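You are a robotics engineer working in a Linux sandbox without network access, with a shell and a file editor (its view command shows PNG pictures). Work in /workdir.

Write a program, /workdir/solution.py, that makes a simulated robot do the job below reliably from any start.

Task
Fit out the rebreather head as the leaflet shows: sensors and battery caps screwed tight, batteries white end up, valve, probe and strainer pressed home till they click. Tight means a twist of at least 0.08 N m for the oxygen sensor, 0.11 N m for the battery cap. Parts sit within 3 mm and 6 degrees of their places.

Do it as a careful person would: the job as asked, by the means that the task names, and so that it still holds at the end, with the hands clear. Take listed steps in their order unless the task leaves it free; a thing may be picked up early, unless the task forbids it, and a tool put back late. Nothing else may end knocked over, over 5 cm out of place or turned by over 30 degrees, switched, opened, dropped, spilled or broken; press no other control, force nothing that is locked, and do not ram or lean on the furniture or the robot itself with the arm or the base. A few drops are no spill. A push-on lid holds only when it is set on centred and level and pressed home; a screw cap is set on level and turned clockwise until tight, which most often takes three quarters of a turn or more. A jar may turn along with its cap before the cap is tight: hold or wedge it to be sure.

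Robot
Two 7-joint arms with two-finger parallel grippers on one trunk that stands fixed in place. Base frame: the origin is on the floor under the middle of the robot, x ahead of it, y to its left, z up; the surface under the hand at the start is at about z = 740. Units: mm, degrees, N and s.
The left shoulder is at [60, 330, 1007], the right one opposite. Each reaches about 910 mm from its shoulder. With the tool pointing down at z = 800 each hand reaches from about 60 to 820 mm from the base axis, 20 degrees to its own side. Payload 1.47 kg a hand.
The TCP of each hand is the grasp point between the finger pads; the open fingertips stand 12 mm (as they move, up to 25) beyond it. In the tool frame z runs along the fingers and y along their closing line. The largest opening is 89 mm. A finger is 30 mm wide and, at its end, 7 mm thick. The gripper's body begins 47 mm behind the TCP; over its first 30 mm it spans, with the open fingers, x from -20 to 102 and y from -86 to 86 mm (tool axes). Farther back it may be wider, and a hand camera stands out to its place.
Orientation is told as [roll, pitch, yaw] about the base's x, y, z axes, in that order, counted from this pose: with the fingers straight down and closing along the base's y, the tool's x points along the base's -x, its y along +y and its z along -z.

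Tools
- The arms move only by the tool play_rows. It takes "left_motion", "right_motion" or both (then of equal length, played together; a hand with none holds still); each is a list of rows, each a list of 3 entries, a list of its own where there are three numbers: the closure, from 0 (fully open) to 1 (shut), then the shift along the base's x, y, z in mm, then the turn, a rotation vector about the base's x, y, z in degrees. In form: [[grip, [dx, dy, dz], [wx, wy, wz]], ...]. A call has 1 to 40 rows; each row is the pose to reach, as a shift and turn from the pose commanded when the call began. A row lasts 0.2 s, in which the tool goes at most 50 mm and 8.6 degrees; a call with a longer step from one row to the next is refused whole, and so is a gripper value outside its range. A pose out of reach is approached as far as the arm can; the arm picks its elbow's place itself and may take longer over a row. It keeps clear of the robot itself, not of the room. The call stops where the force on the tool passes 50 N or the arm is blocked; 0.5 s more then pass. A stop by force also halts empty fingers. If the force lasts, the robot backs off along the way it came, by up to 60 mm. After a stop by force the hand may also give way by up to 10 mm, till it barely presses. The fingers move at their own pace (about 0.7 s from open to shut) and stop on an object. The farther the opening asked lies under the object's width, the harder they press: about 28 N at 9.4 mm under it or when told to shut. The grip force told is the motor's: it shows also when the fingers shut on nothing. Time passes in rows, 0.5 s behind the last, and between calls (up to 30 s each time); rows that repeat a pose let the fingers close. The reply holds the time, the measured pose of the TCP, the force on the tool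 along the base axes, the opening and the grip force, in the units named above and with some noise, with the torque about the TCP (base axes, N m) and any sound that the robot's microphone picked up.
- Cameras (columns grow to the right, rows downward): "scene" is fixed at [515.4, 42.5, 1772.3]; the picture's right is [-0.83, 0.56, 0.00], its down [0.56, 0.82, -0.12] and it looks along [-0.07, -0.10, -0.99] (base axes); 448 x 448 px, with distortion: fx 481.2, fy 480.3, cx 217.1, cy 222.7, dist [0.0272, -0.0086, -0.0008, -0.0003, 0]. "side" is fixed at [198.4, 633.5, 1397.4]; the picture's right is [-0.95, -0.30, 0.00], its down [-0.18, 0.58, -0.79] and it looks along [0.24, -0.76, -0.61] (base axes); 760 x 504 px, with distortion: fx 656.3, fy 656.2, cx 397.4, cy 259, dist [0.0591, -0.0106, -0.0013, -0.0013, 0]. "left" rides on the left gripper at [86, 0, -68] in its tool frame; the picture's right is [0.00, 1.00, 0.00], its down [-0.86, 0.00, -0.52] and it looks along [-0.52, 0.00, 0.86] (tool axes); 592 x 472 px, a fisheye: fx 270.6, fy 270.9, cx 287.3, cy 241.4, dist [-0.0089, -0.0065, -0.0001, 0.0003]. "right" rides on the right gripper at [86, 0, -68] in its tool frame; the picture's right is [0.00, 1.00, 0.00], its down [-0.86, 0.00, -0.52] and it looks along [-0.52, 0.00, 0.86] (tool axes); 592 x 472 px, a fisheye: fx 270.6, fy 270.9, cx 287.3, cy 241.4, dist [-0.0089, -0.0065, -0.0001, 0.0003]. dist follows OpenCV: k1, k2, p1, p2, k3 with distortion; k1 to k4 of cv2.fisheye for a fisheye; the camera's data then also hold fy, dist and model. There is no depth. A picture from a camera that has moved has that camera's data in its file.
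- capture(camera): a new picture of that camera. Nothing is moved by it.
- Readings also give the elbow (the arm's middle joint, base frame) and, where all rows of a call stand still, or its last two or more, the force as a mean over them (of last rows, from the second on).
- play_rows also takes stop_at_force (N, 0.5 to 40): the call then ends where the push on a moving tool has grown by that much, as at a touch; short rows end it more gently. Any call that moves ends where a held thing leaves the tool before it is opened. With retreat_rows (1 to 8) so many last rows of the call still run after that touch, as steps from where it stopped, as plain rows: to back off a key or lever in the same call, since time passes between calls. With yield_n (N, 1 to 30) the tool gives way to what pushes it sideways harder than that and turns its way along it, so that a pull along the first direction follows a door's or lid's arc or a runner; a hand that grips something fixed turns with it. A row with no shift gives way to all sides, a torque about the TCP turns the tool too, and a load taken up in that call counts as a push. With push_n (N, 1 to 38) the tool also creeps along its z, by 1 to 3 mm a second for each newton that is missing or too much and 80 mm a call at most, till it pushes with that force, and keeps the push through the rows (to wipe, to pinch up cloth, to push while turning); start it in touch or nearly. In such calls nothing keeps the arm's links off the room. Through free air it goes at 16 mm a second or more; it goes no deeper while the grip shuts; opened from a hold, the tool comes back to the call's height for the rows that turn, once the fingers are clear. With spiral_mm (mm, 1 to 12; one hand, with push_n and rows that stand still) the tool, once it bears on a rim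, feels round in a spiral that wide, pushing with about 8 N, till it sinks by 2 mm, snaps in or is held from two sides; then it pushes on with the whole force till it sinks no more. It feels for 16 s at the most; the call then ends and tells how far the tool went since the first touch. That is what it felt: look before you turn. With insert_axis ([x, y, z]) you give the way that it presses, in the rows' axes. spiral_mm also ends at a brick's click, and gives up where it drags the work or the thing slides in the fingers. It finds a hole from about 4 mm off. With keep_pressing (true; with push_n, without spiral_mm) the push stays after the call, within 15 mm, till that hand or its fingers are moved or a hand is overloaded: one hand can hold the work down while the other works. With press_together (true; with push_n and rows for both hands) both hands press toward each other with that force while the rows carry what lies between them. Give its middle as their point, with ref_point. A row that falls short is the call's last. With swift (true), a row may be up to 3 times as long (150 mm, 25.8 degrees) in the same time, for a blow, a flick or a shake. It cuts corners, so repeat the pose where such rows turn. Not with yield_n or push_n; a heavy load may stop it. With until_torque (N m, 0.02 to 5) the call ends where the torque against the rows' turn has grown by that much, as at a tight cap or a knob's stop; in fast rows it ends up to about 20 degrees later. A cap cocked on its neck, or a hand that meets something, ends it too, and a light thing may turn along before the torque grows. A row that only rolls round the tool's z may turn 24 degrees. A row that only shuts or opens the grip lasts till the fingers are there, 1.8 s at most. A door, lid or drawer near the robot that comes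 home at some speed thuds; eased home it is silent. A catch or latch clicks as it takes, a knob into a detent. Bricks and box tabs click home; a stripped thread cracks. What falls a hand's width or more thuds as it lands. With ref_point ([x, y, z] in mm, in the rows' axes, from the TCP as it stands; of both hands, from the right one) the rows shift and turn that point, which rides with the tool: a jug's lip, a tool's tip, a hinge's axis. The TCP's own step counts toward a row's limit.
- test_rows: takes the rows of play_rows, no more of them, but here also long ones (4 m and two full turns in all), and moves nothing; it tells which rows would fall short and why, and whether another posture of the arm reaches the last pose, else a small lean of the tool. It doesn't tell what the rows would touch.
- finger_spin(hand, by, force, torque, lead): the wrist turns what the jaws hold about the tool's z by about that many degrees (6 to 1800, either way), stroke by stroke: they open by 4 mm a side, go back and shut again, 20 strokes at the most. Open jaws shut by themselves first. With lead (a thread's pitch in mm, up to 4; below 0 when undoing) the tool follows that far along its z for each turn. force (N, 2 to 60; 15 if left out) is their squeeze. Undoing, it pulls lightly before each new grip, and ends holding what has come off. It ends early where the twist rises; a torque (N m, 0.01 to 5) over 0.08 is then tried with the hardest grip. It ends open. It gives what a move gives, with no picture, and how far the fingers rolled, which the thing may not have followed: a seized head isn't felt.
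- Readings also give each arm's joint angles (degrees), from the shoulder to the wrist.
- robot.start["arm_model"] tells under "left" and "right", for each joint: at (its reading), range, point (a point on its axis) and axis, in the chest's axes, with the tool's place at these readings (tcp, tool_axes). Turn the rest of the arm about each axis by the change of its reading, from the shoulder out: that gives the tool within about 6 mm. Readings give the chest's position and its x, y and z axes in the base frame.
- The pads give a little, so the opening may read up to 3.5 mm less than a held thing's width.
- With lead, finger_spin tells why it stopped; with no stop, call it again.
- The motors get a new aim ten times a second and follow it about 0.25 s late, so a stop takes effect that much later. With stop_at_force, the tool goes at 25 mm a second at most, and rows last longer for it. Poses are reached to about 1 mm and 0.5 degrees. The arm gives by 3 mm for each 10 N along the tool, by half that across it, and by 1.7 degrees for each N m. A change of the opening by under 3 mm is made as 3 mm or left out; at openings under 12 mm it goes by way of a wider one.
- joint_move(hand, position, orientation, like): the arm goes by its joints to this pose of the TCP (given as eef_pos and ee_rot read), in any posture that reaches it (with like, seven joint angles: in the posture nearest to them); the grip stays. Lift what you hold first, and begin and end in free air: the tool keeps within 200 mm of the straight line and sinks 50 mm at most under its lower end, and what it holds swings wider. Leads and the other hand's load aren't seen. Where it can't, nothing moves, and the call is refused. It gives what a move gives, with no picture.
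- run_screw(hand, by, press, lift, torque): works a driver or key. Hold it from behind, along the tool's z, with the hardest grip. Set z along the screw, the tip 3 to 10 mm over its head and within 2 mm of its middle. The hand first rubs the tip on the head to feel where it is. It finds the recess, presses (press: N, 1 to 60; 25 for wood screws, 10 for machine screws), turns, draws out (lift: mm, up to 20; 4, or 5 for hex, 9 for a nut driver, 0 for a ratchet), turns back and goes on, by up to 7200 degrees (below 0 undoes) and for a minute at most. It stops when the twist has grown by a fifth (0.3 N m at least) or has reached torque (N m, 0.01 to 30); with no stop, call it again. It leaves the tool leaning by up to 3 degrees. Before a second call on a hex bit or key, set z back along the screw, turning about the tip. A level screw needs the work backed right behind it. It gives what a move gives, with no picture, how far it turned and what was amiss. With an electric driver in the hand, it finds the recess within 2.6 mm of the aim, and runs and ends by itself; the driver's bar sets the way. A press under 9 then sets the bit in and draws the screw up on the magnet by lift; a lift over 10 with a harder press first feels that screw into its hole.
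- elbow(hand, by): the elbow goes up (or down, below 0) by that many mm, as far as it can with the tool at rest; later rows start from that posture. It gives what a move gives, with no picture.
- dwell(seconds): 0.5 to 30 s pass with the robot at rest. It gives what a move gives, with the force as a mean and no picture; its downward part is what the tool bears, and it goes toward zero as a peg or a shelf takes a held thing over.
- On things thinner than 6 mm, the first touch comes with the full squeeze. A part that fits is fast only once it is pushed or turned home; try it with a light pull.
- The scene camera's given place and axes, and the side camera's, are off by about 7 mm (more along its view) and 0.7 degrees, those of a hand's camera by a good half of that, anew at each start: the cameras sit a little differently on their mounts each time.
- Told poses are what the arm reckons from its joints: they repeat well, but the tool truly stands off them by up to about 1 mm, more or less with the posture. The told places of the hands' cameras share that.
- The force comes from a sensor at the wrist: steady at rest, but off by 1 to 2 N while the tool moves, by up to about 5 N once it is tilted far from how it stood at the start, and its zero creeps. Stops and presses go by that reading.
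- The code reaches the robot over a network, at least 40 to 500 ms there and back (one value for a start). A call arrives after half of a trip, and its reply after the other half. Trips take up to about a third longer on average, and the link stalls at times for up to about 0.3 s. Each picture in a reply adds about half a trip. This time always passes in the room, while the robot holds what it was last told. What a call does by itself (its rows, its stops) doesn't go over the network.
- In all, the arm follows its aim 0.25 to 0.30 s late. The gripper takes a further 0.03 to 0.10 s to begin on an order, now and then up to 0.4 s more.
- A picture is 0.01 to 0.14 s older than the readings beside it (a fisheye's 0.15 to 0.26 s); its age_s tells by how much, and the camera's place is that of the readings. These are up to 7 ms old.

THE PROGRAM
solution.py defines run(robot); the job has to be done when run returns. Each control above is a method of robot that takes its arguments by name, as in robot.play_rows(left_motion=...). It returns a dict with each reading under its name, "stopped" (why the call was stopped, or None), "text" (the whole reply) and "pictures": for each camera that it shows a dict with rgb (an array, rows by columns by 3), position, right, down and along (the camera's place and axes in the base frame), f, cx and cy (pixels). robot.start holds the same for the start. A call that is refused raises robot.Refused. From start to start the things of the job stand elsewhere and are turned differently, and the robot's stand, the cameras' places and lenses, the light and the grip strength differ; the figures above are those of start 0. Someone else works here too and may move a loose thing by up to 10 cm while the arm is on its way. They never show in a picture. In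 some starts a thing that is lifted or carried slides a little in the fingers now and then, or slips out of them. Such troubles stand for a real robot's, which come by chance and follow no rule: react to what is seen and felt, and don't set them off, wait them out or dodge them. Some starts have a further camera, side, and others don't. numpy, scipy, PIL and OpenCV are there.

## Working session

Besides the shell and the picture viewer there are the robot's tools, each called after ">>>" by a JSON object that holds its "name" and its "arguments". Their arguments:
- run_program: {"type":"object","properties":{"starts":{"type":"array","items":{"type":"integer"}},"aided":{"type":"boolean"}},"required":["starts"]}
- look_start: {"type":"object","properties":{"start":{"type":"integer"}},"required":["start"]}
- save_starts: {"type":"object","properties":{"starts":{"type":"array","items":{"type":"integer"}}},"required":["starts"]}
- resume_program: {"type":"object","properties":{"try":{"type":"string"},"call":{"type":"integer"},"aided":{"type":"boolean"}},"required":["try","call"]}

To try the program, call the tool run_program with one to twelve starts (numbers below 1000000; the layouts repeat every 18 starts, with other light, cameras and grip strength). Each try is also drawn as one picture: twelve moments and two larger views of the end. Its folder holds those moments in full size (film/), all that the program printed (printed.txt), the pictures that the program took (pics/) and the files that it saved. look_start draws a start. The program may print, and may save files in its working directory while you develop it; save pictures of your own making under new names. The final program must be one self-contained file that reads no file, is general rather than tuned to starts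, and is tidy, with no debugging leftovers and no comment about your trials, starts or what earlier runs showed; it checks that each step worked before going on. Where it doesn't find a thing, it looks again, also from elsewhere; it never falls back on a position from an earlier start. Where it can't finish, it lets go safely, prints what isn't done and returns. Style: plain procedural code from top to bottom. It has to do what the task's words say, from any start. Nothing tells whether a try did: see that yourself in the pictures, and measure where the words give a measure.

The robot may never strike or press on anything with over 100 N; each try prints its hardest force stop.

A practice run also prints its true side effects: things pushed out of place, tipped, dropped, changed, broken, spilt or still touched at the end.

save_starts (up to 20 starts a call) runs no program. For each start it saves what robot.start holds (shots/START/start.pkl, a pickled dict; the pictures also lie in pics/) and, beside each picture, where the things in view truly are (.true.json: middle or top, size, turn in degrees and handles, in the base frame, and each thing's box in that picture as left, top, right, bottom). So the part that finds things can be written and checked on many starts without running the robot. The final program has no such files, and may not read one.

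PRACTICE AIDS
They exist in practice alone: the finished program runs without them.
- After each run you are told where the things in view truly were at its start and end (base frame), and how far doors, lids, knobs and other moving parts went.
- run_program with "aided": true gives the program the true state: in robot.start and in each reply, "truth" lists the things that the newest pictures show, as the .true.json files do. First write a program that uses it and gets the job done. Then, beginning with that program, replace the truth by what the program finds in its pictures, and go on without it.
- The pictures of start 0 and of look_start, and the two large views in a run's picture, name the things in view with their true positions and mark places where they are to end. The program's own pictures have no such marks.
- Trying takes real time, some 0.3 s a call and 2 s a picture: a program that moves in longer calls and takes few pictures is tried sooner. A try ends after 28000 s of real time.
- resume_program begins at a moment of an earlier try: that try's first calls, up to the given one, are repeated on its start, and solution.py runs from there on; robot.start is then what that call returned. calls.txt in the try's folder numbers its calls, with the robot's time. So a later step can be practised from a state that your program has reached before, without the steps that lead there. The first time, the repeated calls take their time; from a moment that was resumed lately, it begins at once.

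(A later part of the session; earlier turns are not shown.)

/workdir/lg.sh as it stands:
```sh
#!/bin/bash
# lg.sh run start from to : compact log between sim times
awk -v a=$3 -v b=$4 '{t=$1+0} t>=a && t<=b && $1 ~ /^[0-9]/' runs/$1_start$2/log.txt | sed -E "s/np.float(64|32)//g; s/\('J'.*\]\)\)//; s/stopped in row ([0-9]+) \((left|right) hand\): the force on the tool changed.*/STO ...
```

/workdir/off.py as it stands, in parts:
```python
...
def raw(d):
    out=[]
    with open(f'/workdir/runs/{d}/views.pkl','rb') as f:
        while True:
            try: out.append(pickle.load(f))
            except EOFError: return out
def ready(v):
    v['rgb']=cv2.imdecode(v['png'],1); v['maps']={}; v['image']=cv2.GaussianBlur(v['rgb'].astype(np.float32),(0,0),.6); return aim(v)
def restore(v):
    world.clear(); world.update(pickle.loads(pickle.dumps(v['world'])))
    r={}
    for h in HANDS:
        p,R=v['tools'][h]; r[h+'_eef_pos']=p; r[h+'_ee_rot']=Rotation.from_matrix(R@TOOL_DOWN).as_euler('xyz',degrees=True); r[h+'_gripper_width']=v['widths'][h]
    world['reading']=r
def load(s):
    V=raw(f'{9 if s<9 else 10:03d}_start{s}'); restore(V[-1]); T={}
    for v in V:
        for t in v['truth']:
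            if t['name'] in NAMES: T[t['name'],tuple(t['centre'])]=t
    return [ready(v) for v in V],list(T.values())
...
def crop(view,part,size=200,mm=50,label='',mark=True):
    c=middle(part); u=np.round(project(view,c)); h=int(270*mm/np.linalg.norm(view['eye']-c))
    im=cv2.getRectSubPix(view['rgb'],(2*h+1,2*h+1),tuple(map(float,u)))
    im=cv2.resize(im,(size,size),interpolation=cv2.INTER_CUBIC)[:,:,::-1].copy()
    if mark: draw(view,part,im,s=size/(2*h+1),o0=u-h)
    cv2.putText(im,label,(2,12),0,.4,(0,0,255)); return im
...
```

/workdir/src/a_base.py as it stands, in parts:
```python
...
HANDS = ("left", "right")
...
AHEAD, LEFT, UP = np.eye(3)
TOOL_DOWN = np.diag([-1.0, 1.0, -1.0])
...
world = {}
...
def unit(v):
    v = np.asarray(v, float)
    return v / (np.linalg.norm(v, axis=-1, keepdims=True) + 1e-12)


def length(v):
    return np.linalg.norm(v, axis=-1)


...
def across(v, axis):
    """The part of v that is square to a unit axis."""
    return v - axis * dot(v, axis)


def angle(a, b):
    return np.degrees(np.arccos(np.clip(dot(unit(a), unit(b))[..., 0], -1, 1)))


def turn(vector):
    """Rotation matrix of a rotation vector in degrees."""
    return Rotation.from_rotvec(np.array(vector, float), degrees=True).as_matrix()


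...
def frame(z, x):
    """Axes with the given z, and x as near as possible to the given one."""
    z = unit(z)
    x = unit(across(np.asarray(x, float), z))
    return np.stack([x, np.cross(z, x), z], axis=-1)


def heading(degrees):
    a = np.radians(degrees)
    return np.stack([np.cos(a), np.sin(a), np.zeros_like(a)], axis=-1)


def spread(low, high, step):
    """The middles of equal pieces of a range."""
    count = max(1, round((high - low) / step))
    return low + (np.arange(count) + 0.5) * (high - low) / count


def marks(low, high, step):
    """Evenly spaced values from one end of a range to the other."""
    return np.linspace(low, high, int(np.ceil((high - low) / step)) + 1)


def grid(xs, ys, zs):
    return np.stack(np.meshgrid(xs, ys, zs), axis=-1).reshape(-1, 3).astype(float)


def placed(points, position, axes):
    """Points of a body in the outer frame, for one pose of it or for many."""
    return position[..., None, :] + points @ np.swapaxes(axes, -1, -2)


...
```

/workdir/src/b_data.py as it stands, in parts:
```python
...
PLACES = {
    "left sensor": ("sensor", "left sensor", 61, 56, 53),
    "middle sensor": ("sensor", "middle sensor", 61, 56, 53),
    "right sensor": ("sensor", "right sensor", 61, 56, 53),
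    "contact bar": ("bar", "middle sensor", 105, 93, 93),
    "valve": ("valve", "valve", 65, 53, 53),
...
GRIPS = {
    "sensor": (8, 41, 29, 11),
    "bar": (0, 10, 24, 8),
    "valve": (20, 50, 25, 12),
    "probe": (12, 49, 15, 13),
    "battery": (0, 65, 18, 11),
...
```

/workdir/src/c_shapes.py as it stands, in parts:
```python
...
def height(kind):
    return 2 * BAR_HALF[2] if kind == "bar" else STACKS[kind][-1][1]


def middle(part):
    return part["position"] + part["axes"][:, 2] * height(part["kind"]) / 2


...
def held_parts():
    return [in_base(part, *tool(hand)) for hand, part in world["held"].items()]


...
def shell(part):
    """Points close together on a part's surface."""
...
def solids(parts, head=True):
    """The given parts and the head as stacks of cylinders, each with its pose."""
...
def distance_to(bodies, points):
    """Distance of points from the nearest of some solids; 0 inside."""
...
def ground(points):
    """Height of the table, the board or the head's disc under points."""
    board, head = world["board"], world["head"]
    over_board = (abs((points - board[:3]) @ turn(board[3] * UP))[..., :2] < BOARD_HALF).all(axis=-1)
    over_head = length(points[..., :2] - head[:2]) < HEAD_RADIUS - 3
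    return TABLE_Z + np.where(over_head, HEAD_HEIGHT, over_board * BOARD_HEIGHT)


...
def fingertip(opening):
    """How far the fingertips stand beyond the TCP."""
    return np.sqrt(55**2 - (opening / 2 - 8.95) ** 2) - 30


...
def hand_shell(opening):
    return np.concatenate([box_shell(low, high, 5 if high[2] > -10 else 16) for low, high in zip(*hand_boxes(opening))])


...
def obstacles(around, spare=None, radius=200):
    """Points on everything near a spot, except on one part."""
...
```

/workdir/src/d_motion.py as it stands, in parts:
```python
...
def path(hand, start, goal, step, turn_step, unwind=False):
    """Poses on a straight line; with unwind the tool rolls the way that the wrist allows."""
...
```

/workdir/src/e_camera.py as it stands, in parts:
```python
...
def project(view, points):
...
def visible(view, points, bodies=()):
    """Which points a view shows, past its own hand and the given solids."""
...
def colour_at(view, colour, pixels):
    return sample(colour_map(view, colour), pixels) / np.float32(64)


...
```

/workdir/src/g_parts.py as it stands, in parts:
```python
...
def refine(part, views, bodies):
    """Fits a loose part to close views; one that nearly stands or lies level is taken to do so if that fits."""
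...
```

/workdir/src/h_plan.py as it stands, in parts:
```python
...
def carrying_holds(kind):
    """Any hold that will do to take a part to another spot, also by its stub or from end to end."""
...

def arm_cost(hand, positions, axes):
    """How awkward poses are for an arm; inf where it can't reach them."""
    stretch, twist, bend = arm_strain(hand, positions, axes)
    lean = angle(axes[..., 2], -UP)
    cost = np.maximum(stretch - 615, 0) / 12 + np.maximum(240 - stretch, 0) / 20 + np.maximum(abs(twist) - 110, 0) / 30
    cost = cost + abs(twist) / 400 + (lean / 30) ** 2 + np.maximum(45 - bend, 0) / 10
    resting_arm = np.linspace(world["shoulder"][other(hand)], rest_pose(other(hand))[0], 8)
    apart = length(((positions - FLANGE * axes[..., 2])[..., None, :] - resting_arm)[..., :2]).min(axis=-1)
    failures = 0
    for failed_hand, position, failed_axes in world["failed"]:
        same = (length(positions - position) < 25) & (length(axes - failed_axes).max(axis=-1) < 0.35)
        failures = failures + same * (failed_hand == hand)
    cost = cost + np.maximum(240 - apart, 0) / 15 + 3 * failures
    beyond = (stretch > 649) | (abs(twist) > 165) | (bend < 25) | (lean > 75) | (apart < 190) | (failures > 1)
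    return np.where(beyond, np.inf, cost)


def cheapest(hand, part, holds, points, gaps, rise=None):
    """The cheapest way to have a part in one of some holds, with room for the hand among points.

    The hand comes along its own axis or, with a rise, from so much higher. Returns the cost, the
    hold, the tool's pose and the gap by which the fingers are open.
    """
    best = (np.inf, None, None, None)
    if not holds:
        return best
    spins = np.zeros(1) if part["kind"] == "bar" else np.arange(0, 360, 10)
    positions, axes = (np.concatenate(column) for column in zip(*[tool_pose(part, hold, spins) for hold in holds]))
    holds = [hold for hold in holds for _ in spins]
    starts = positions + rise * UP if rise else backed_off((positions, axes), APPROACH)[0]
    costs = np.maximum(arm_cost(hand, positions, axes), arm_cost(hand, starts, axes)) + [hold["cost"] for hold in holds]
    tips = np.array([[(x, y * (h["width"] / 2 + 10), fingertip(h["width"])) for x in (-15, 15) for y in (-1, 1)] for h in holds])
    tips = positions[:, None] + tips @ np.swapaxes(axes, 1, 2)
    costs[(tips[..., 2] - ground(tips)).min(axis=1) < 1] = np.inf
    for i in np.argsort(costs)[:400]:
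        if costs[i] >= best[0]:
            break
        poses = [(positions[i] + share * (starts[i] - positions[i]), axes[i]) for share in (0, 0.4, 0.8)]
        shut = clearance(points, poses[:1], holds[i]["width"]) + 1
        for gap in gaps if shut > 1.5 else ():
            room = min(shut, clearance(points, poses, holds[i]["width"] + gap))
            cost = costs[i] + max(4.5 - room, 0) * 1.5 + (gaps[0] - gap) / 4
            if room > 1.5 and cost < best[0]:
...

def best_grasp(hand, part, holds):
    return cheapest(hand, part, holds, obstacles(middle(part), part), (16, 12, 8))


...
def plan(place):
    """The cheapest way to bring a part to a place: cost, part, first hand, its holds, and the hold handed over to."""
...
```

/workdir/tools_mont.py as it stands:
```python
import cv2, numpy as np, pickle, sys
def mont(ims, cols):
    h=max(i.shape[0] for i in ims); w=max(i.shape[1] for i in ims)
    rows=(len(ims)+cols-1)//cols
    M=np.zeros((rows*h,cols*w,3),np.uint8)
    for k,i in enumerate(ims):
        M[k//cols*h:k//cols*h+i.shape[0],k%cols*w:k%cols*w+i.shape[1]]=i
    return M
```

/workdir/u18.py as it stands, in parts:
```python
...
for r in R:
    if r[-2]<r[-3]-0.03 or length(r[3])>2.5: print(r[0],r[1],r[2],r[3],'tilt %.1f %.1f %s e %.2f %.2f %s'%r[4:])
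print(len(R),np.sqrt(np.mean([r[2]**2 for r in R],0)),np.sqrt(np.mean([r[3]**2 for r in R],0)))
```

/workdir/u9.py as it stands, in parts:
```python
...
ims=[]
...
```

View /workdir/v/a.png

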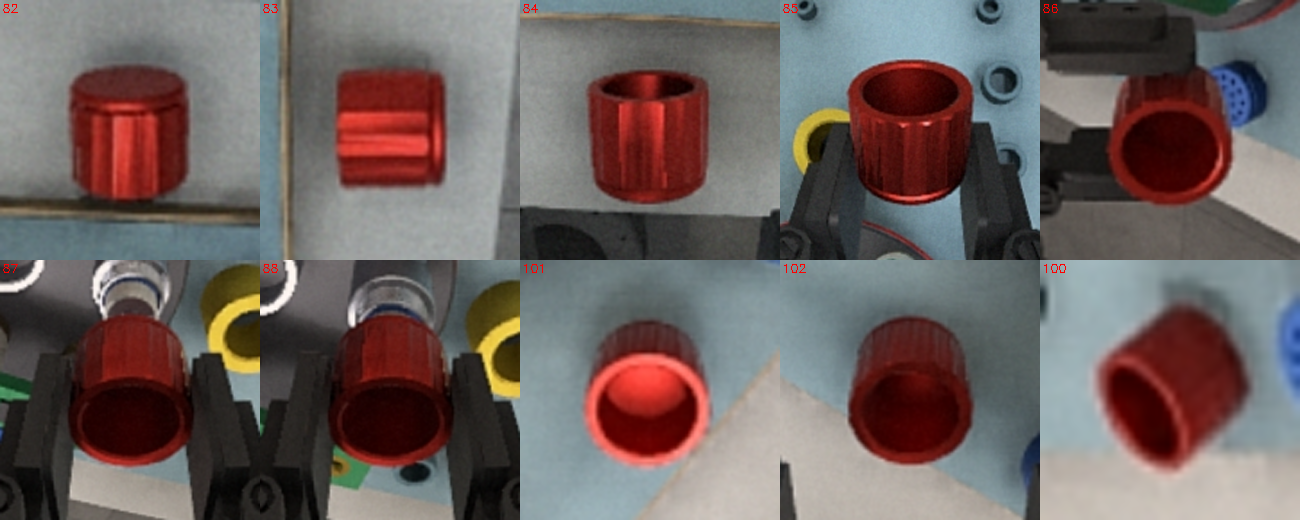

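```bash
cd /workdir && cat > u39.py <<'P'
"""collects views of cap ends: loose caps at inspection and held caps"""
import os; os.environ['OMP_NUM_THREADS']=os.environ['OPENBLAS_NUM_THREADS']='1'
exec(open('/workdir/off.py').read())
from multiprocessing import Pool
def one(d):
    V=raw(d); out=[]
    i=0
    while i<len(V)-1:
        v=V[i]; restore(v)
        if not v['truth']: i+=1; continue
        slim=lambda v:{k:x for k,x in v.items() if k not in('rgb','image','maps','world','truth')}
        caps=[t for t in v['truth'] if t['name']=='battery cap']
        if v['stack'][-1:]==['pick'] or v['stack'][-1:]==['inspect']:
            j=i
            while j<len(V) and V[j]['stack']==v['stack'] and j-i<3 and V[j]['time']-V[max(j-1,i)]['time']<6: j+=1
            vs=[ready(x) for x in V[i:j]]
            P=vs[-1]['tool']; tip=P[0]+65*P[1][:,2]
            for p in world['loose']:
                if p['kind']=='cap' and length(middle(p)-tip)<35 and caps:
                    s=refine(p,vs,[]); t=min(caps,key=lambda t:length(middle(s)-t['centre']))
                    if length(middle(s)-t['centre'])<3: out.append((d,i,'loose',s,t,[slim(x) for x in vs]))
            i=j; continue
        for p in held_parts():
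            if p['kind']=='cap' and caps and v['stack'][-1] in('hand_over','set_in'):
                t=min(caps,key=lambda t:length(middle(p)-t['centre']))
                if length(middle(p)-t['centre'])<3: out.append((d,i,v['stack'][-1],p,t,[slim(ready(v))]))
        i+=1
    return out
with Pool(2) as P: C=sum(P.map(one,[os.path.basename(d) for d in sorted(glob.glob('runs/01[4-8]_*')) if os.path.exists(d+'/views.pkl')],1),[])
pickle.dump(C,open('caps.pkl','wb')); print(len(C))
for d,i,w,p,t,vs in C:
    if w=='loose' and abs(t['tilt']-90)<30: print(d,i,np.round(p['axes'][:,2],2),t['tilt'],t['yaw'],len(vs),t.keys() if i==0 else '')
print(t)
P
time python3 u39.py
```

```text
269
016_start28 80 [-1.  -0.1 -0. ] 90 -86.0 3 
017_start27 72 [ 1.   0.1 -0. ] 90 -85.0 3 
017_start27 75 [-0.  1. -0.] 90 -180.0 3 
017_start27 86 [ 1.   0.1 -0. ] 90 -85.0 3 
017_start27 89 [-0.  1. -0.] 90 -180.0 3 
017_start27 100 [ 1.   0.1 -0. ] 90 -85.0 3 
017_start27 103 [-0.  1. -0.] 90 -180.0 3 
017_start27 114 [ 1.   0.1 -0. ] 90 -85.0 3 
017_start27 117 [ 0.  1. -0.] 90 -180.0 3 
017_start27 128 [ 1.   0.1 -0. ] 90 -85.0 3 
017_start27 131 [ 0.  1. -0.] 90 -180.0 3 
017_start27 142 [ 1.   0.1 -0. ] 90 -85.0 3 
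017_start27 145 [ 0.  1. -0.] 90 -180.0 3 
017_start32 74 [-0.2  1.  -0. ] 90 -168.0 3 
017_start32 77 [ 0.2 -1.   0. ] 90 -168.0 3 
017_start39 82 [ 1.  0. -0.] 90 92.0 3 
017_start39 91 [ 1.  0. -0.] 90 92.0 3 
017_start39 100 [ 1.  0. -0.] 90 92.0 3 
017_start39 103 [-1. -0.  0.] 90 92.0 3 
017_start45 80 [ 1.   0.1 -0. ] 90 -85.0 3 
017_start45 83 [-0.  1. -0.] 90 -180.0 3 
017_start45 94 [ 1.   0.1 -0. ] 90 -85.0 3 
017_start45 97 [-0.  1. -0.] 90 -180.0 3 
017_start45 108 [ 1.   0.1 -0. ] 90 -85.0 3 
017_start45 111 [ 0.  1. -0.] 90 -180.0 3 
017_start45 122 [ 1.   0.1 -0.1] 90 -85.0 3 
017_start45 125 [-0.  1. -0.] 90 -180.0 3 
017_start45 136 [ 1.   0.1 -0. ] 90 -85.0 3 
017_start45 139 [-0.  1. -0.] 90 -180.0 3 
017_start45 150 [ 1.   0.1 -0. ] 90 -85.0 3 
017_start45 153 [-0.  1. -0.] 90 -180.0 3 
017_start50 74 [-0.2  1.  -0. ] 90 -168.0 3 
017_start50 77 [ 0.2 -1.  -0. ] 90 -168.0 3 
018_start63 72 [ 1.   0.1 -0. ] 90 -85.0 3 
018_start63 75 [-0.  1. -0.] 90 -180.0 3 
018_start63 78 [ 0. -1.  0.] 90 -180.0 3 
018_start63 85 [-1.  -0.1  0. ] 90 -85.0 3 
018_start63 88 [ 0.7  0.7 -0. ] 90 135.0 3 
018_start64 80 [-1.  -0.1 -0. ] 90 -86.0 3 
018_start71 82 [ 1.   0.1 -0. ] 90 93.0 3 
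{'name': 'battery cap', 'centre': [707.0, -135.0, 874.0], 'size': [33.0, 33.0, 28.0], 'yaw': 123.0, 'tilt': 179, 'foot_top_z': [860.0, 888.0]}
real	0m22.756s
user	0m28.178s
sys	0m12.668s
```

```bash
cd /workdir && cat > u40.py <<'P'
exec(open('/workdir/off.py').read())
C=pickle.load(open('caps.pkl','rb')); rows=[]
for d,i,w,p,t,vs in C:
    for k,v in enumerate(vs):
        v['rgb']=cv2.imdecode(v['png'],1); v['maps']={}; v['image']=cv2.GaussianBlur(v['rgb'].astype(np.float32),(0,0),.6)
        spokes=heading(spread(0,360,15))@p['axes'].T
        for sign in(-1,1):
            c=middle(p)+sign*p['axes'][:,2]*14; a=angle(v['eye']-c,sign*p['axes'][:,2])
            if a<76 and visible(v,c[None])[0]:
                val=lambda r:colour_at(v,'light',project(v,c+r*spokes))
                rim,mid=val(14),val(10); ok=visible(v,c+14*spokes)
                if ok.sum()<8: continue
                inner=np.concatenate([val(r) for r in(3,6,9,11)])
                allv=np.concatenate([inner,rim[ok]])
                s1=np.median(abs(rim-mid)[ok]); s2=np.percentile(inner,90)-np.percentile(inner,10); s3=np.median(rim[ok])-np.median(inner)
                s4=np.median(abs(inner-np.median(rim[ok])))
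                lab='?' if w!='set_in' and abs(t['tilt']-90)<60 else ('open' if (t['tilt']>90)==(sign*p['axes'][2,2]>0) else 'shut')
                rows.append((s1,s2,s3,s4,a,lab,d,i+k,w,crop(v,dict(p,position=c-14*p['axes'][:,2]),90,22,'',False)))
pickle.dump(rows,open('caprows.pkl','wb'))
for lab in('open','shut'):
    R=np.array([r[:5] for r in rows if r[5]==lab]); print(lab,len(R)); print(np.round(np.percentile(R,[0,5,50,95,100],axis=0),2).tolist())
R=sorted([r for r in rows if r[5]=='?'],key=lambda r:r[3]); ims=[]
for r in R:
    im=r[-1].copy(); cv2.putText(im,'%.2f %.2f'%(r[3],r[1]),(1,10),0,.36,(0,255,255)); cv2.putText(im,'%.2f %d'%(r[0],r[4]),(1,86),0,.36,(0,255,255)); ims.append(im)
while len(ims)%15: ims.append(ims[0]*0)
cv2.imwrite('v/a.png',np.vstack([np.hstack(ims[i:i+15]) for i in range(0,len(ims),15)]))
P
python3 u40.py
```

```text
open 49
[[0.34, 0.29, 0.24, 0.24, 24.72], [0.43, 0.32, 0.25, 0.25, 24.74], [0.55, 0.41, 0.37, 0.37, 44.86], [0.9, 1.07, 0.77, 0.77, 45.66], [0.95, 1.12, 0.95, 0.95, 46.06]]
shut 226
[[0.03, 0.0, -0.46, 0.02, 22.65], [0.03, 0.02, -0.26, 0.04, 23.74], [0.08, 0.36, -0.06, 0.11, 36.26], [0.18, 0.73, 0.17, 0.29, 48.25], [0.21, 0.91, 0.3, 0.46, 75.88]]
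```

View /workdir/v/a.png

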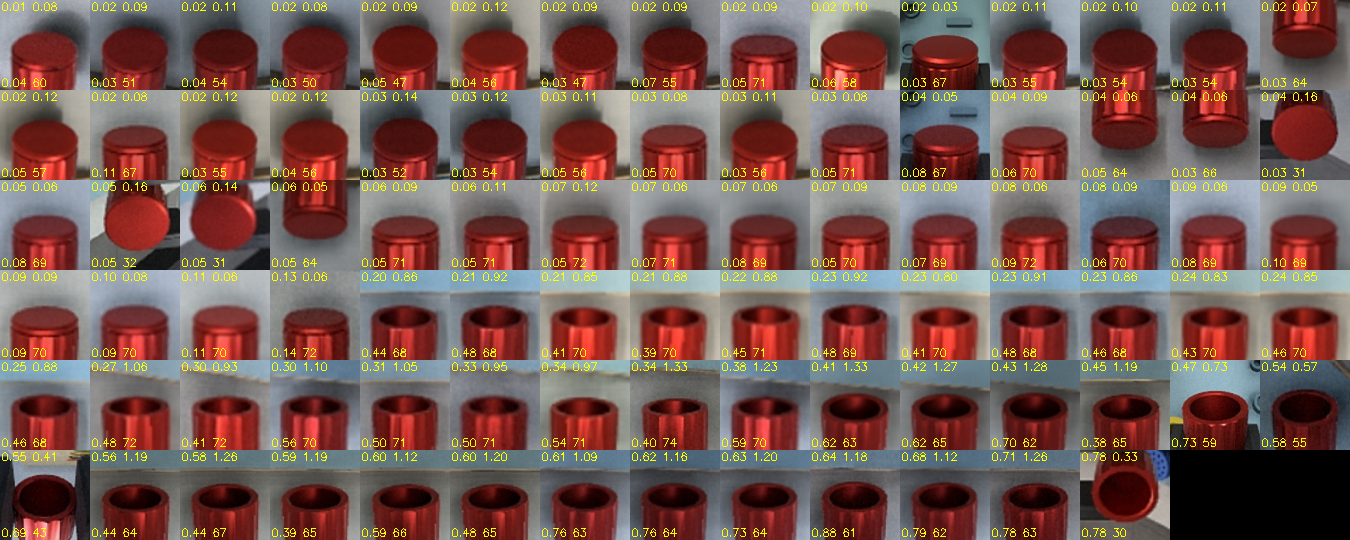

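```bash
cd /workdir && cat > u41.py <<'P'
"""random parts near the head: can they be taken?"""
import os; os.environ['OMP_NUM_THREADS']=os.environ['OPENBLAS_NUM_THREADS']='1'
exec(open('/workdir/off.py').read())
from multiprocessing import Pool
for f in sys.argv[2:]: exec(open(f).read())
W=pickle.load(open('worlds.pkl','rb'))
ORDER=list(PLACES)
def make(n):
    r=np.random.default_rng(n); world.clear(); world.update(pickle.loads(pickle.dumps(W[[0,1,2,3,4,5,6,7,8,11,12,13,14,15][n%14]]))); world['failed']=[]
    while True:
        k=r.integers(0,13); place=ORDER[k]; kind=PLACES[place][0]
        if kind!='bar': break
    world['fitted']={p:PLACES[p][4] for p in ORDER[:k]}; L=list(world['loose'])
    for p in ORDER[:k+1]: L.remove([q for q in L if q['kind']==PLACES[p][0]][0]) if False else L.pop([i for i,q in enumerate(L) if q['kind']==PLACES[p][0]][0])
    L=[q for q in L if q['kind']!=kind]; world['loose']=L
    while True:
        lying=kind in('sensor','probe','valve') or r.random()<.5
        axes=frame(heading(r.uniform(0,360)),UP) if lying else np.eye(3)
        c=world['head'][:3]+heading(r.uniform(0,360))*r.uniform(95,150)
        p=dict(kind=kind,position=c-axes[:,2]*height(kind)/2,axes=axes); s=shell(p); p['position']=p['position']+UP*(751-s[:,2].min()); s=shell(p)
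        gap=length((s-world['head'][:3])[:,:2]).min()-88; pts=obstacles(c); pts=pts[pts[:,2]>753]
        if 1<gap<35 and distance_to(solids([p],head=False),pts).min()>1 and ground(middle(p))>750: break
    world['loose']=L+[p]
    return place,p,gap,lying
def one(n):
    place,p,gap,lying=make(n); t=time.time()
    direct=plan(place)[0]<np.inf
    carry=direct or min(best_grasp(h,p,carrying_holds(p['kind']))[0] for h in HANDS)<np.inf
    extra=(not carry) and 'more' in globals() and more(p)
    return n,p['kind'],lying,round(gap),direct,carry,extra,time.time()-t
if __name__=='__main__' and sys.argv[1]!='0':
    with Pool(2) as P: R=P.map(one,range(int(sys.argv[1])),1)
    for k in GRIPS:
        S=[r for r in R if r[1]==k]; print(k,len(S),'direct',sum(r[4] for r in S),'carry',sum(r[5] for r in S),'extra',sum(bool(r[6]) for r in S),[(r[0],r[3],'L' if r[2] else 'S') for r in S if not r[5] and not r[6]])
    print('time',np.mean([r[7] for r in R]),max(r[7] for r in R))
P
time python3 u41.py 160
```

```text
sensor 36 direct 22 carry 35 extra 0 [(77, 7, 'L')]
bar 0 direct 0 carry 0 extra 0 []
valve 10 direct 4 carry 10 extra 0 []
probe 14 direct 3 carry 10 extra 0 [(9, 35, 'L'), (118, 1, 'L'), (119, 11, 'L'), (125, 1, 'L')]
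battery 29 direct 24 carry 29 extra 0 []
cap 30 direct 25 carry 28 extra 0 [(4, 18, 'S'), (82, 5, 'L')]
tube 11 direct 10 carry 10 extra 0 [(73, 2, 'L')]
sleeve 14 direct 13 carry 13 extra 0 [(20, 8, 'L')]
strainer 16 direct 12 carry 14 extra 0 [(52, 10, 'S'), (66, 12, 'L')]
time 2.9068591043353083 10.241674661636353
real	3m56.969s
user	7m33.243s
sys	0m6.550s
```

```bash
cd /workdir && cat > u42.py <<'P'
import sys; sys.argv=['x','0']
exec(open('/workdir/u41.py').read())
src=open('src/h_plan.py').read()
exec(src.replace('np.argsort(costs)[:400]','np.argsort(costs)').replace('def cheapest','def cheapest2').split('def best_grasp')[0].split('def arm_cost')[0]+'\n'+src[src.index('def cheapest'):src.index('def best_grasp')].replace('np.argsort(costs)[:400]','np.argsort(costs)').replace('def cheapest','def cheapest2'))
def ends(kind):
    holds=[]
    for sign,over,side in itertools.product((-1,1),(3,5,7),(-7,0,7)) if height(kind)<70 else ():
        position=(fingertip(height(kind))-over)*UP-sign*height(kind)/2*LEFT+side*AHEAD
        holds.append(dict(kind=kind,position=position,axes=frame(sign*LEFT,-UP),width=height(kind),cost=4-over/5+abs(side)/5))
    return holds
def two(n):
    place,p,gap,lying=make(n); pts=obstacles(middle(p),p); t=time.time()
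    a=min(cheapest2(h,p,carrying_holds(p['kind']),pts,(16,12,8))[0] for h in HANDS); t=time.time()-t
    b=min(cheapest2(h,p,ends(p['kind']),pts,(16,12,8))[0] for h in HANDS)
    c=min(cheapest2(h,p,carrying_holds(p['kind'])+ends(p['kind']),pts,(16,12,8,5))[0] for h in HANDS)
    return n,p['kind'],gap,lying,(middle(p)-world['head'][:3]).round(),world['head'][:2].round(),a,b,c,t
with Pool(2) as P:
    for r in P.imap(two,[77,9,118,119,125,4,82,73,20,52,66]): print(*[round(x,1) if isinstance(x,float) else x for x in r])
P
time python3 u42.py
```

```text
77 sensor 7.3 True [  4. 113.  25.] [680. -30.] inf inf 10.9 1.7
9 probe 34.8 True [-110.  -83.   18.] [580.  20.] inf inf inf 0.6
118 probe 1.2 True [-18. 105.  18.] [ 630. -130.] inf inf inf 0.3
119 probe 10.6 True [ 78. -72.  18.] [680. -30.] inf inf inf 0.2
125 probe 1.2 True [ -11. -107.   18.] [530.  20.] inf inf inf 0.2
4 cap 18.1 False [82. 91. 25.] [630.  20.] inf inf inf 4.9
82 cap 5.4 True [ 18. 110.  26.] [ 530. -130.] inf inf inf 1.8
73 tube 1.8 True [107. -10.  32.] [579. -80.] inf inf inf 1.1
20 sleeve 7.6 True [102.  64.  36.] [ 630. -130.] inf 7.4 7.4 3.3
52 strainer 10.0 False [115. -23.  19.] [630. -30.] inf inf inf 1.2
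66 strainer 12.0 True [95. 72. 29.] [630. -30.] inf inf inf 1.9
real	0m22.303s
user	0m38.400s
sys	0m4.578s
```

```bash
cd /workdir && cat > p3.py <<'P'
def best_push(hand, part):
    """The cheapest way to slide a part away from the head with the shut fingers: cost, first pose and shift."""
    points, body, options = obstacles(middle(part), part), shell(part), [(np.inf, None, None)]
    raised, away = points[points[:, 2] > ground(points) + 2], unit(across(middle(part) - world["head"][:3], UP))
    holds = []
    for pitch, roll, spin in itertools.product(marks(-40, 40, 10), (-20, -10, 0, 10, 20), (0, 180)):
        axes = turn(roll * AHEAD) @ turn(pitch * LEFT) @ TOOL_DOWN @ turn(spin * UP)
        corners = grid((-15.5, 15.5), (-7.5, 7.5), [fingertip(0)])
        position = corners[np.argmax(corners @ axes[2])]
        holds.append(dict(kind="bar", position=np.array([0, 0, fingertip(0)]) - axes[:, 2] * ((corners @ axes[:, 2]).min() - fingertip(0) * axes[2, 2] - 2.5) * -1, axes=axes, width=0, cost=(abs(pitch) + abs(roll)) / 20))
    for direction in heading(spread(0, 360, 30)):
        passing = np.vstack([raised - s * direction for s in (15, 30, 45)])
        if direction @ away > -0.2 and distance_to(solids([part], head=False), passing).min() > 0.5:
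            spot = middle(part) - direction * (((middle(part) - body) @ direction).max() + 12)
            spot[2] = body[:, 2].min()
            mark = dict(kind="bar", position=spot, axes=frame(UP, np.cross(direction, UP)))
            cost, _, pose, _ = cheapest(hand, mark, holds, np.vstack([points, passing, body]), (0,), 40)
            rolling = length(np.cross(direction, part["axes"][:, 2])) * (abs(part["axes"][2, 2]) < 0.7)
            options.append((cost - 3 * direction @ away + 4 * rolling, pose, 45 * direction))
    return min(options, key=lambda option: option[0])
def more(p):
    for k in range(3):
        t=time.time(); cost,pose,shift,h=min((best_push(h,p)+(h,) for h in HANDS),key=lambda o:o[0])
        if cost==np.inf: return False
        tips=placed(hand_shell(0),*pose); print('   push',p['kind'],h,round(cost,1),shift.round(),'lean %.0f'%angle(pose[1][:,2],-UP),'low %.1f'%(tips[:,2].min()-751),'%.1fs'%(time.time()-t))
        p['position']=p['position']+shift
        if min(best_grasp(h,p,carrying_holds(p['kind']))[0] for h in HANDS)<np.inf: return k+1
    return False
P
cat > u43.py <<'P'
import sys; sys.argv=['x','0',sys.argv[1]]
exec(open('/workdir/u41.py').read())
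def two(n):
    place,p,gap,lying=make(n)
    return n,p['kind'],gap,lying,(middle(p)-world['head'][:3]).round(),world['head'][:2].round(),more(p)
with Pool(2) as P:
    for r in P.imap(two,[77,9,118,119,125,4,82,73,20,52,66]): print(*[round(x,1) if isinstance(x,float) else x for x in r])
P
time python3 u43.py p3.py
```

```text
   push probe left 3.0 [-43.  12.   0.] lean 14 low 2.5 1.5s
   push tube right 11.6 [12. 43.  0.] lean 36 low 2.5 1.8s
   push strainer left 5.4 [ 32. -32.   0.] lean 36 low 2.5 4.1s
   push probe right 4.9 [43. 12.  0.] lean 10 low 2.5 1.4s
   push sleeve left 5.2 [ 32. -32.   0.] lean 28 low 2.5 1.2s
77 sensor 7.3 True [  4. 113.  25.] [680. -30.] False
9 probe 34.8 True [-110.  -83.   18.] [580.  20.] 1
118 probe 1.2 True [-18. 105.  18.] [ 630. -130.] 1
119 probe 10.6 True [ 78. -72.  18.] [680. -30.] False
125 probe 1.2 True [ -11. -107.   18.] [530.  20.] False
4 cap 18.1 False [82. 91. 25.] [630.  20.] False
82 cap 5.4 True [ 18. 110.  26.] [ 530. -130.] False
73 tube 1.8 True [107. -10.  32.] [579. -80.] 1
20 sleeve 7.6 True [102.  64.  36.] [ 630. -130.] 1
52 strainer 10.0 False [115. -23.  19.] [630. -30.] False
66 strainer 12.0 True [95. 72. 29.] [630. -30.] False
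real	0m16.377s
user	0m24.671s
sys	0m1.992s
```

```bash
cd /workdir && grep -n "fill\|!" runs/018_start62/log.txt | cut -c1-150 | sed -n 7,14p; ./lg.sh 018 62 830 1010 220 | grep -v "^[0-9.]* \. \|look" | cut -c1-220; grep -n "battery c\[" runs/018_start62/log.txt | cut -c1-200
```

```text
382: 797.3  > fill ['left battery']
413: 843.8  > fill ['right battery']
436: 879.8   ! rearrange the battery is out of reach
437: 879.8  ! fill the battery is out of reach
462: 900.0  > fill ['right battery']
507: 974.6  > fill ['left cap']
545:1106.0  > fill ['right cap']
583:1237.1  > fill ['tube']
 831.2 . l 5 [607.3, 24.1, 937.1] [-0.1, 0.5, 149.8] F [-0.1, 0.1, -1.3] w 17.9 foot 116.9 [-0.2 0.2] 
 831.2 < fit_head ((0.85), head [579.7 -30.1 739.8 -0.2]
 831.2 < follow_top_hold (hold p[-0.1 0.2 80.3] pitch 0.6 roll -0.3 e0.71, err [-1.2 -0.2 -0.7] tilt 0.2/1)
 834.0 . l 4 [607.5, 24.0, 927.7] [-0.1, 0.5, 149.8] F [-0.2, 0.1, -1.2] w 17.9 foot 107.6 [0.1 0.1] 
 840.2 . l 26 {stop_at_force: 4} [607.9, 23.7, 870.2] [0.0, 0.5, 149.8] F [0.1, 0.1, -0.4] w 17.9 foot 50.1 [0.6 0.3] STOP26
 841.6 . l 1 [607.9, 23.7, 870.2] [0.0, 0.5, 149.8] F [0.0, 0.2, -0.8] w 25.4 
 843.8 . l 6 [607.0, 24.0, 900.2] [0.0, 0.5, 149.8] F [0.1, 0.4, -1.0] w 25.4 
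 843.8 < fit_head ((0.82), head [579.7 -30.5 739.9 -0.2]
 843.8 < seen_in_place (left battery, np.True_)
 843.8 > fill [right battery]
 843.8 < plan (inf, (left, array([381.4, -39.2, 745.2]), None))
 843.8 > rearrange [battery]
 843.8 > pick [right]
 851.3 . l 15 {swift: True} [369.8, 499.7, 997.0] [-0.4, 0.2, -151.4] F [0.0, 0.1, -0.9] w 25.4 
 855.5 . r 15 {swift: True} [444.6, 12.1, 898.8] [-0.3, 0.0, 134.6] F [-0.4, 0.1, -0.1] w 45.6 
 859.8 . r 13 {swift: True} [444.0, 11.8, 882.5] [-0.1, 0.2, -135.2] F [-0.4, 0.2, 0.1] w 45.6 
 859.8 < inspect tube c[445. 12.3 791. ] a[0.0, 0.0, 1.0] e0.83 c0.81 err [0. 0.3 0. ] tilt 0.0/0
 864.4 . r 10 {swift: True} [445.1, 12.0, 882.9] [-0.1, 0.2, -142.6] F [-0.3, 0.1, 0.0] w 45.6 
 864.4 grasp hold p[ 0. 0. 86.7] pitch 0.0 roll 0.0 e-1.00 lean 0
 864.4 > close_on [right]
 867.6 . r 11 {stop_at_force: 5} [444.6, 12.3, 837.2] [-0.1, 0.2, -142.6] F [-0.2, -0.1, 0.3] w 45.6 
 869.2 . r 1 [444.6, 12.4, 837.5] [-0.2, 0.2, -142.6] F [-0.4, 0.0, 0.3] w 29.6 
 870.7 . r 3 [445.3, 11.8, 862.1] [-0.1, 0.2, -142.6] F [-0.4, 0.1, -0.4] w 29.6 foot 35.7 
 870.7 > put_down [right]
 874.3 . r 12 {swift: True} [444.5, 19.6, 862.2] [-0.1, 0.2, -140.0] F [-0.3, -0.1, -0.3] w 29.6 
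 877.0 . r 9 {stop_at_force: 3} [444.8, 20.2, 837.5] [-0.1, 0.3, -140.0] F [-0.1, 0.0, 0.3] w 29.6 foot 11.1 STOP9
 878.4 . r 1 [444.8, 20.2, 837.5] [-0.1, 0.2, -140.0] F [-0.4, 0.0, 0.2] w 37.4 
 879.8 . r 2 [443.8, 19.2, 882.3] [-0.1, 0.1, -140.0] F [-0.2, 0.1, 0.0] w 37.4 
 879.8 < plan (inf, (left, array([381.4, -39.2, 745.2]), None))
 879.8 > rearrange [battery]
 879.8 ! rearrange the battery is out of reach
 879.8 ! fill the battery is out of reach
 879.8 > survey [right battery]
 884.1 . l 6 {swift: True} [369.7, 499.8, 996.9] [-0.4, 0.2, -151.4] F [0.0, 0.1, -0.9] w 88.9 
 888.5 . r 17 {swift: True} [370.2, -499.9, 997.1] [0.0, -0.3, 151.2] F [-0.4, 0.3, -0.2] w 88.9 
 892.0 . l 12 {swift: True} [467.3, 131.0, 975.1] [-0.3, 12.2, 153.7] F [-0.3, 0.5, -0.9] w 88.9 
 892.0 . r 12 {swift: True} [463.3, -184.5, 974.4] [0.0, 12.0, -160.0] F [-0.3, 0.0, -0.1] w 88.9 
 895.9 . l 8 {swift: True} [622.9, 160.4, 975.5] [-0.2, 12.0, 163.1] F [-0.1, 0.3, -0.8] w 88.9 
 895.9 . r 8 {swift: True} [620.7, -214.8, 974.5] [-0.1, 12.0, -168.2] F [-0.4, 0.2, -0.2] w 88.9 
 900.0 . l 9 {swift: True} [530.3, 312.7, 975.6] [0.0, 12.3, 177.9] F [-0.3, 0.4, -0.8] w 88.9 
 900.0 . r 9 {swift: True} [529.6, -365.2, 974.8] [0.0, 11.9, 175.7] F [-0.3, 0.0, -0.2] w 88.9 
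 900.0 < fit_head ((0.89), head [579.8 -30.2 739.5 -0.2] true )
 900.0 < seen_in_place (right battery, np.False_)
 900.0 < find_loose_parts 
 900.0 > fill [right battery]
 900.0 < plan ((4.0), (left, array([383. , -40.9, 750. ]), hold p[ 0. 0. 79.] pitch 0.0 roll 0.0 e-1.00))
 900.0 > pick [left]
 914.5 . r 9 {swift: True} [369.8, -500.2, 996.9] [0.1, -0.2, 151.3] F [-0.3, 0.0, -0.3] w 88.9 
 918.2 . l 13 {swift: True} [382.5, -40.8, 884.8] [-0.1, -0.1, 89.5] F [0.1, 0.4, -1.0] w 33.5 
 923.1 . l 16 {swift: True} [383.1, -40.9, 814.0] [0.2, -0.8, 179.3] F [-0.1, 0.2, -0.8] w 33.5 
 923.1 < inspect battery c[382.3 -41.2 749.4] a[-1.0, 0.01, 0.0] e0.85 c0.94 err [ 0.3 -0.2 0.4] tilt 90.0/90
 927.8 . l 12 {swift: True} [381.7, -41.0, 812.6] [0.0, -0.2, 179.3] F [0.0, 0.4, -0.8] w 33.5 
 927.8 grasp hold p[33. 0. 18.5] pitch -90.0 roll 0.0 e-1.00 lean 0
 927.8 > close_on [left]
 930.7 . l 10 {stop_at_force: 5} [381.6, -41.2, 767.8] [0.0, -0.2, 179.3] F [0.0, 0.5, -0.9] w 33.5 
 932.1 . l 1 [381.5, -41.1, 767.8] [0.0, -0.2, 179.8] F [-0.1, 0.3, -0.9] w 17.9 
 933.7 . l 3 [382.3, -41.1, 793.5] [0.0, -0.2, 179.8] F [0.1, 0.2, -1.4] w 17.9 foot 35.7 
 933.7 > hand_over [left]
 938.7 . l 16 {swift: True} [524.7, 140.7, 919.5] [0.0, -45.0, -89.9] F [-0.4, 0.5, -0.7] w 17.9 
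 942.9 . r 16 {swift: True} [523.9, 52.6, 980.4] [-45.2, 0.0, 179.9] F [-0.3, 0.3, -0.5] w 33.5 
 942.9 < follow_side_hold (hold p[33.4 0. 18.3] pitch -90.2 roll -0.3 e-1.00, err [-0.5 0.4 -0.3] tilt 45.2/45)
 945.8 . r 2 [524.3, 74.4, 960.3] [-45.2, 0.0, 180.0] F [-0.1, 0.4, -0.1] w 33.5 
 945.8 grasp hold p[ 0. 0. 79.] pitch 0.0 roll 0.0 e-1.00 lean 45
 945.8 > close_on [right]
 948.3 . r 8 {stop_at_force: 5} [524.1, 95.2, 938.5] [-45.2, 0.0, 179.9] F [-0.1, 0.4, -0.2] w 33.5 
 949.9 . r 1 [524.3, 94.9, 938.4] [-45.3, 0.5, 179.9] F [0.3, 0.4, -0.3] w 17.9 
 951.3 . l 1 [524.5, 140.8, 919.4] [0.1, -45.0, -89.9] F [-0.3, 0.4, -0.5] w 33.5 
 952.9 . l 3 [524.4, 183.5, 961.3] [0.1, -45.0, -89.9] F [0.0, 0.5, -0.3] w 33.5 
 952.9 > set_in [right, right battery]
 956.3 . l 12 {swift: True} [370.4, 499.8, 996.5] [-0.1, 0.0, -150.9] F [0.0, 0.5, -0.8] w 33.9 
 959.1 . r 9 {swift: True} [607.3, -84.2, 952.7] [0.0, 0.5, -160.0] F [-0.5, 0.5, -0.5] w 17.9 
 959.1 < fit_head ((0.79), head [580.3 -29.8 739.8 -0.3]
 959.1 < follow_top_hold (hold p[-0.8 -0. 79.3] pitch 0.7 roll -0.0 e0.72, err [-0.7 -0.2 -1.1] tilt 0.2/0)
 962.1 . r 5 [608.4, -84.0, 935.9] [0.0, 0.5, -160.0] F [-0.3, 0.3, -0.4] w 17.9 foot 116.8 [0.3 0.2] 
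 962.1 < fit_head ((0.76), head [580.5 -29.9 739.6 -0.3]
 962.1 < follow_top_hold (hold p[-0.7 -0. 79.3] pitch 0.6 roll -0.0 e0.70, err [ 0.4 0. -0.9] tilt 0.1/0)
 964.9 . r 4 [607.8, -84.1, 926.9] [0.0, 0.5, -160.0] F [-0.5, 0.3, -0.5] w 17.9 foot 108.0 [-0.5 -0.1] 
 971.0 . r 26 {stop_at_force: 4} [608.5, -83.7, 869.4] [0.0, 0.5, -160.0] F [-0.4, 0.3, 0.2] w 17.9 foot 50.5 [ 0.3 -0.2] STOP26
 972.4 . r 1 [608.5, -83.7, 869.3] [0.0, 0.5, -160.0] F [-0.3, 0.3, 0.0] w 25.4 
 974.6 . r 6 [608.1, -83.5, 899.2] [0.0, 0.5, -160.0] F [-0.4, 0.5, 0.0] w 25.4 
 974.6 < fit_head ((0.75), head [580.2 -29.5 739.5 -0.3]
 974.6 < seen_in_place (right battery, np.True_)
 974.6 > fill [left cap]
 974.6 < plan ((0.4), (right, array([ 502.6, -218.7, 765.6]), None))
 974.6 > pick [right]
 980.9 . r 11 {swift: True} [502.1, -218.8, 898.1] [0.0, 0.4, -73.1] F [-0.5, 0.6, -0.2] w 49.1 
 985.4 . r 14 {swift: True} [502.9, -216.3, 837.1] [2.0, -1.2, -162.8] F [-0.6, 0.1, 0.1] w 49.1 
 985.4 < inspect cap c[ 503. -219. 765.] a[0.0, 0.0, 1.0] e0.84 c0.86 err [-0. -0. 0.] tilt 0.0/0
 990.0 . r 11 {swift: True} [502.5, -219.0, 836.6] [0.1, 0.1, -163.2] F [-0.5, 0.3, -0.1] w 49.1 
 990.0 grasp hold p[ 0. 0. 40.5] pitch 0.0 roll 0.0 e-1.00 lean 0
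 990.0 > close_on [right]
 993.1 . r 11 {stop_at_force: 5} [502.9, -219.2, 791.2] [0.1, 0.0, -163.2] F [-0.5, 0.2, 0.1] w 49.1 
 994.5 . r 1 [503.0, -219.1, 791.5] [0.1, 0.1, -163.1] F [-0.4, 0.4, -0.1] w 32.8 
 996.1 . r 3 [502.9, -218.8, 816.3] [0.1, 0.1, -163.1] F [-0.3, 0.5, -0.4] w 32.8 foot 36.3 
 996.1 > set_in [right, left cap]
 999.7 . r 13 {swift: True} [608.4, 24.0, 913.5] [-0.1, -0.1, -150.1] F [-0.5, 0.4, -0.3] w 32.8 
 999.7 < fit_head ((0.75), head [580.4 -30.2 739.3 -0.1]
 999.7 < follow_top_hold (hold p[-0.1 -0.2 40.9] pitch 0.2 roll 0.2 e0.75, err [ 0.2 0.1 -0.4] tilt 0.5/0)
1002.7 < fit_head ((0.71), head [580.1 -30.4 739.4 -0.1]
1002.7 < follow_top_hold (hold p[-0.2 -0.2 40.9] pitch 0.3 roll 0.4 e0.79, err [-0.5 0.3 -0.5] tilt 0.4/0)
55:            battery c[383.7 -40.9 750.8] a[-1.0, 0.01, -0.01] e0.87 c0.84 err [1.7 0.1 1.8] tilt 90.4/90
56:            battery c[455.5 -73.3 783.6] a[0.01, 0.0, 1.0] e0.81 c0.89 err [-0.5 -0.3  0.6] tilt 0.5/0
390: 814.3    < inspect cpu 0.9 battery c[455.7 -73.2 783.5] a[0.0, -0.0, 1.0] e0.87 c0.91 err [-0.3 -0.2  0.5] tilt 0.0/0
460:            battery c[383.  -40.9 750. ] a[-1.0, 0.01, 0.02] e0.74 c0.81 err [1.  0.1 1. ] tilt 89.1/90
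470: 923.1    < inspect cpu 0.6 battery c[382.3 -41.2 749.4] a[-1.0, 0.01, 0.0] e0.85 c0.94 err [ 0.3 -0.2  0.4] tilt 90.0/90
```

```bash
cd /workdir && for s in 63 70 56 58 59 60 62 64 65 67; do echo "== $s: rearr $(grep -c '> rearrange' runs/018_start$s/log.txt) reset $(grep -c '> reset_posture' runs/018_start$s/log.txt) feel $(grep -c '< feel_for' runs/018_start$s/log.txt) presshome $(grep -c '> press_home' runs/018_start$s/log.txt) sounds: $(grep -o 'heard: [a-z, ]*' runs/018_start$s/log.txt | sort | uniq -c | tr '\n' ' ')"; grep '< inspect' runs/018_start$s/log.txt | sed -E 's/.*inspect ([a-z]+) .* e([0-9.]+) c([0-9.]+) err (.*)/\1 \2 \3/' | awk '$2+$3<1.45' | tr '\n' ';'; echo; done
```

```text
== 63: rearr 1 reset 2 feel 1 presshome 0 sounds:       3 heard: snap 

== 70: rearr 1 reset 4 feel 1 presshome 0 sounds:       3 heard: snap 

== 56: rearr 1 reset 2 feel 1 presshome 0 sounds:       3 heard: snap 

== 58: rearr 1 reset 2 feel 1 presshome 0 sounds:       3 heard: snap 

== 59: rearr 2 reset 4 feel 0 presshome 0 sounds:       3 heard: snap 
cpu 0.76 0.67;cpu 0.79 0.65;
== 60: rearr 0 reset 0 feel 1 presshome 0 sounds:       3 heard: snap       1 heard: thud 

== 62: rearr 3 reset 2 feel 1 presshome 0 sounds:       3 heard: snap 
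cpu 0.68 0.67;
== 64: rearr 2 reset 3 feel 1 presshome 0 sounds:       3 heard: snap 

== 65: rearr 0 reset 0 feel 1 presshome 0 sounds:       3 heard: snap 

== 67: rearr 1 reset 3 feel 0 presshome 0 sounds:       3 heard: snap 
```

View /workdir/v/a.png

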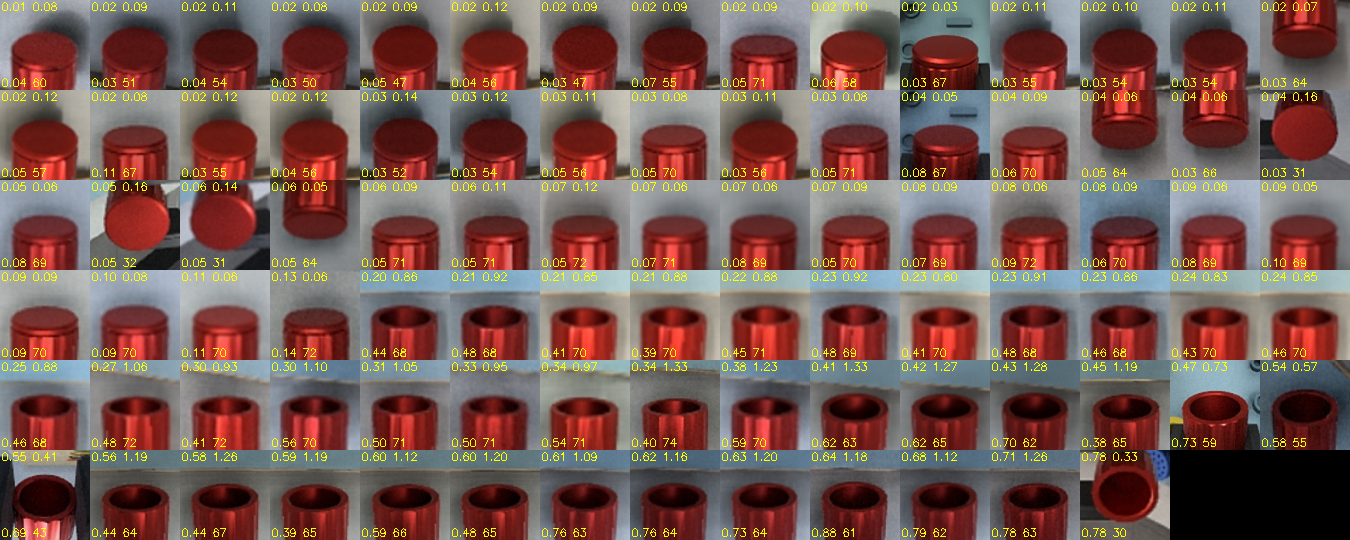

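```bash
cd /workdir && sed -i 's/for i in range(0,24,8)/for i in range(0,16,8)/' u44.py && python3 u44.py
```

```text
[0.09, 0.24, 0.44, 0.52] 36
```

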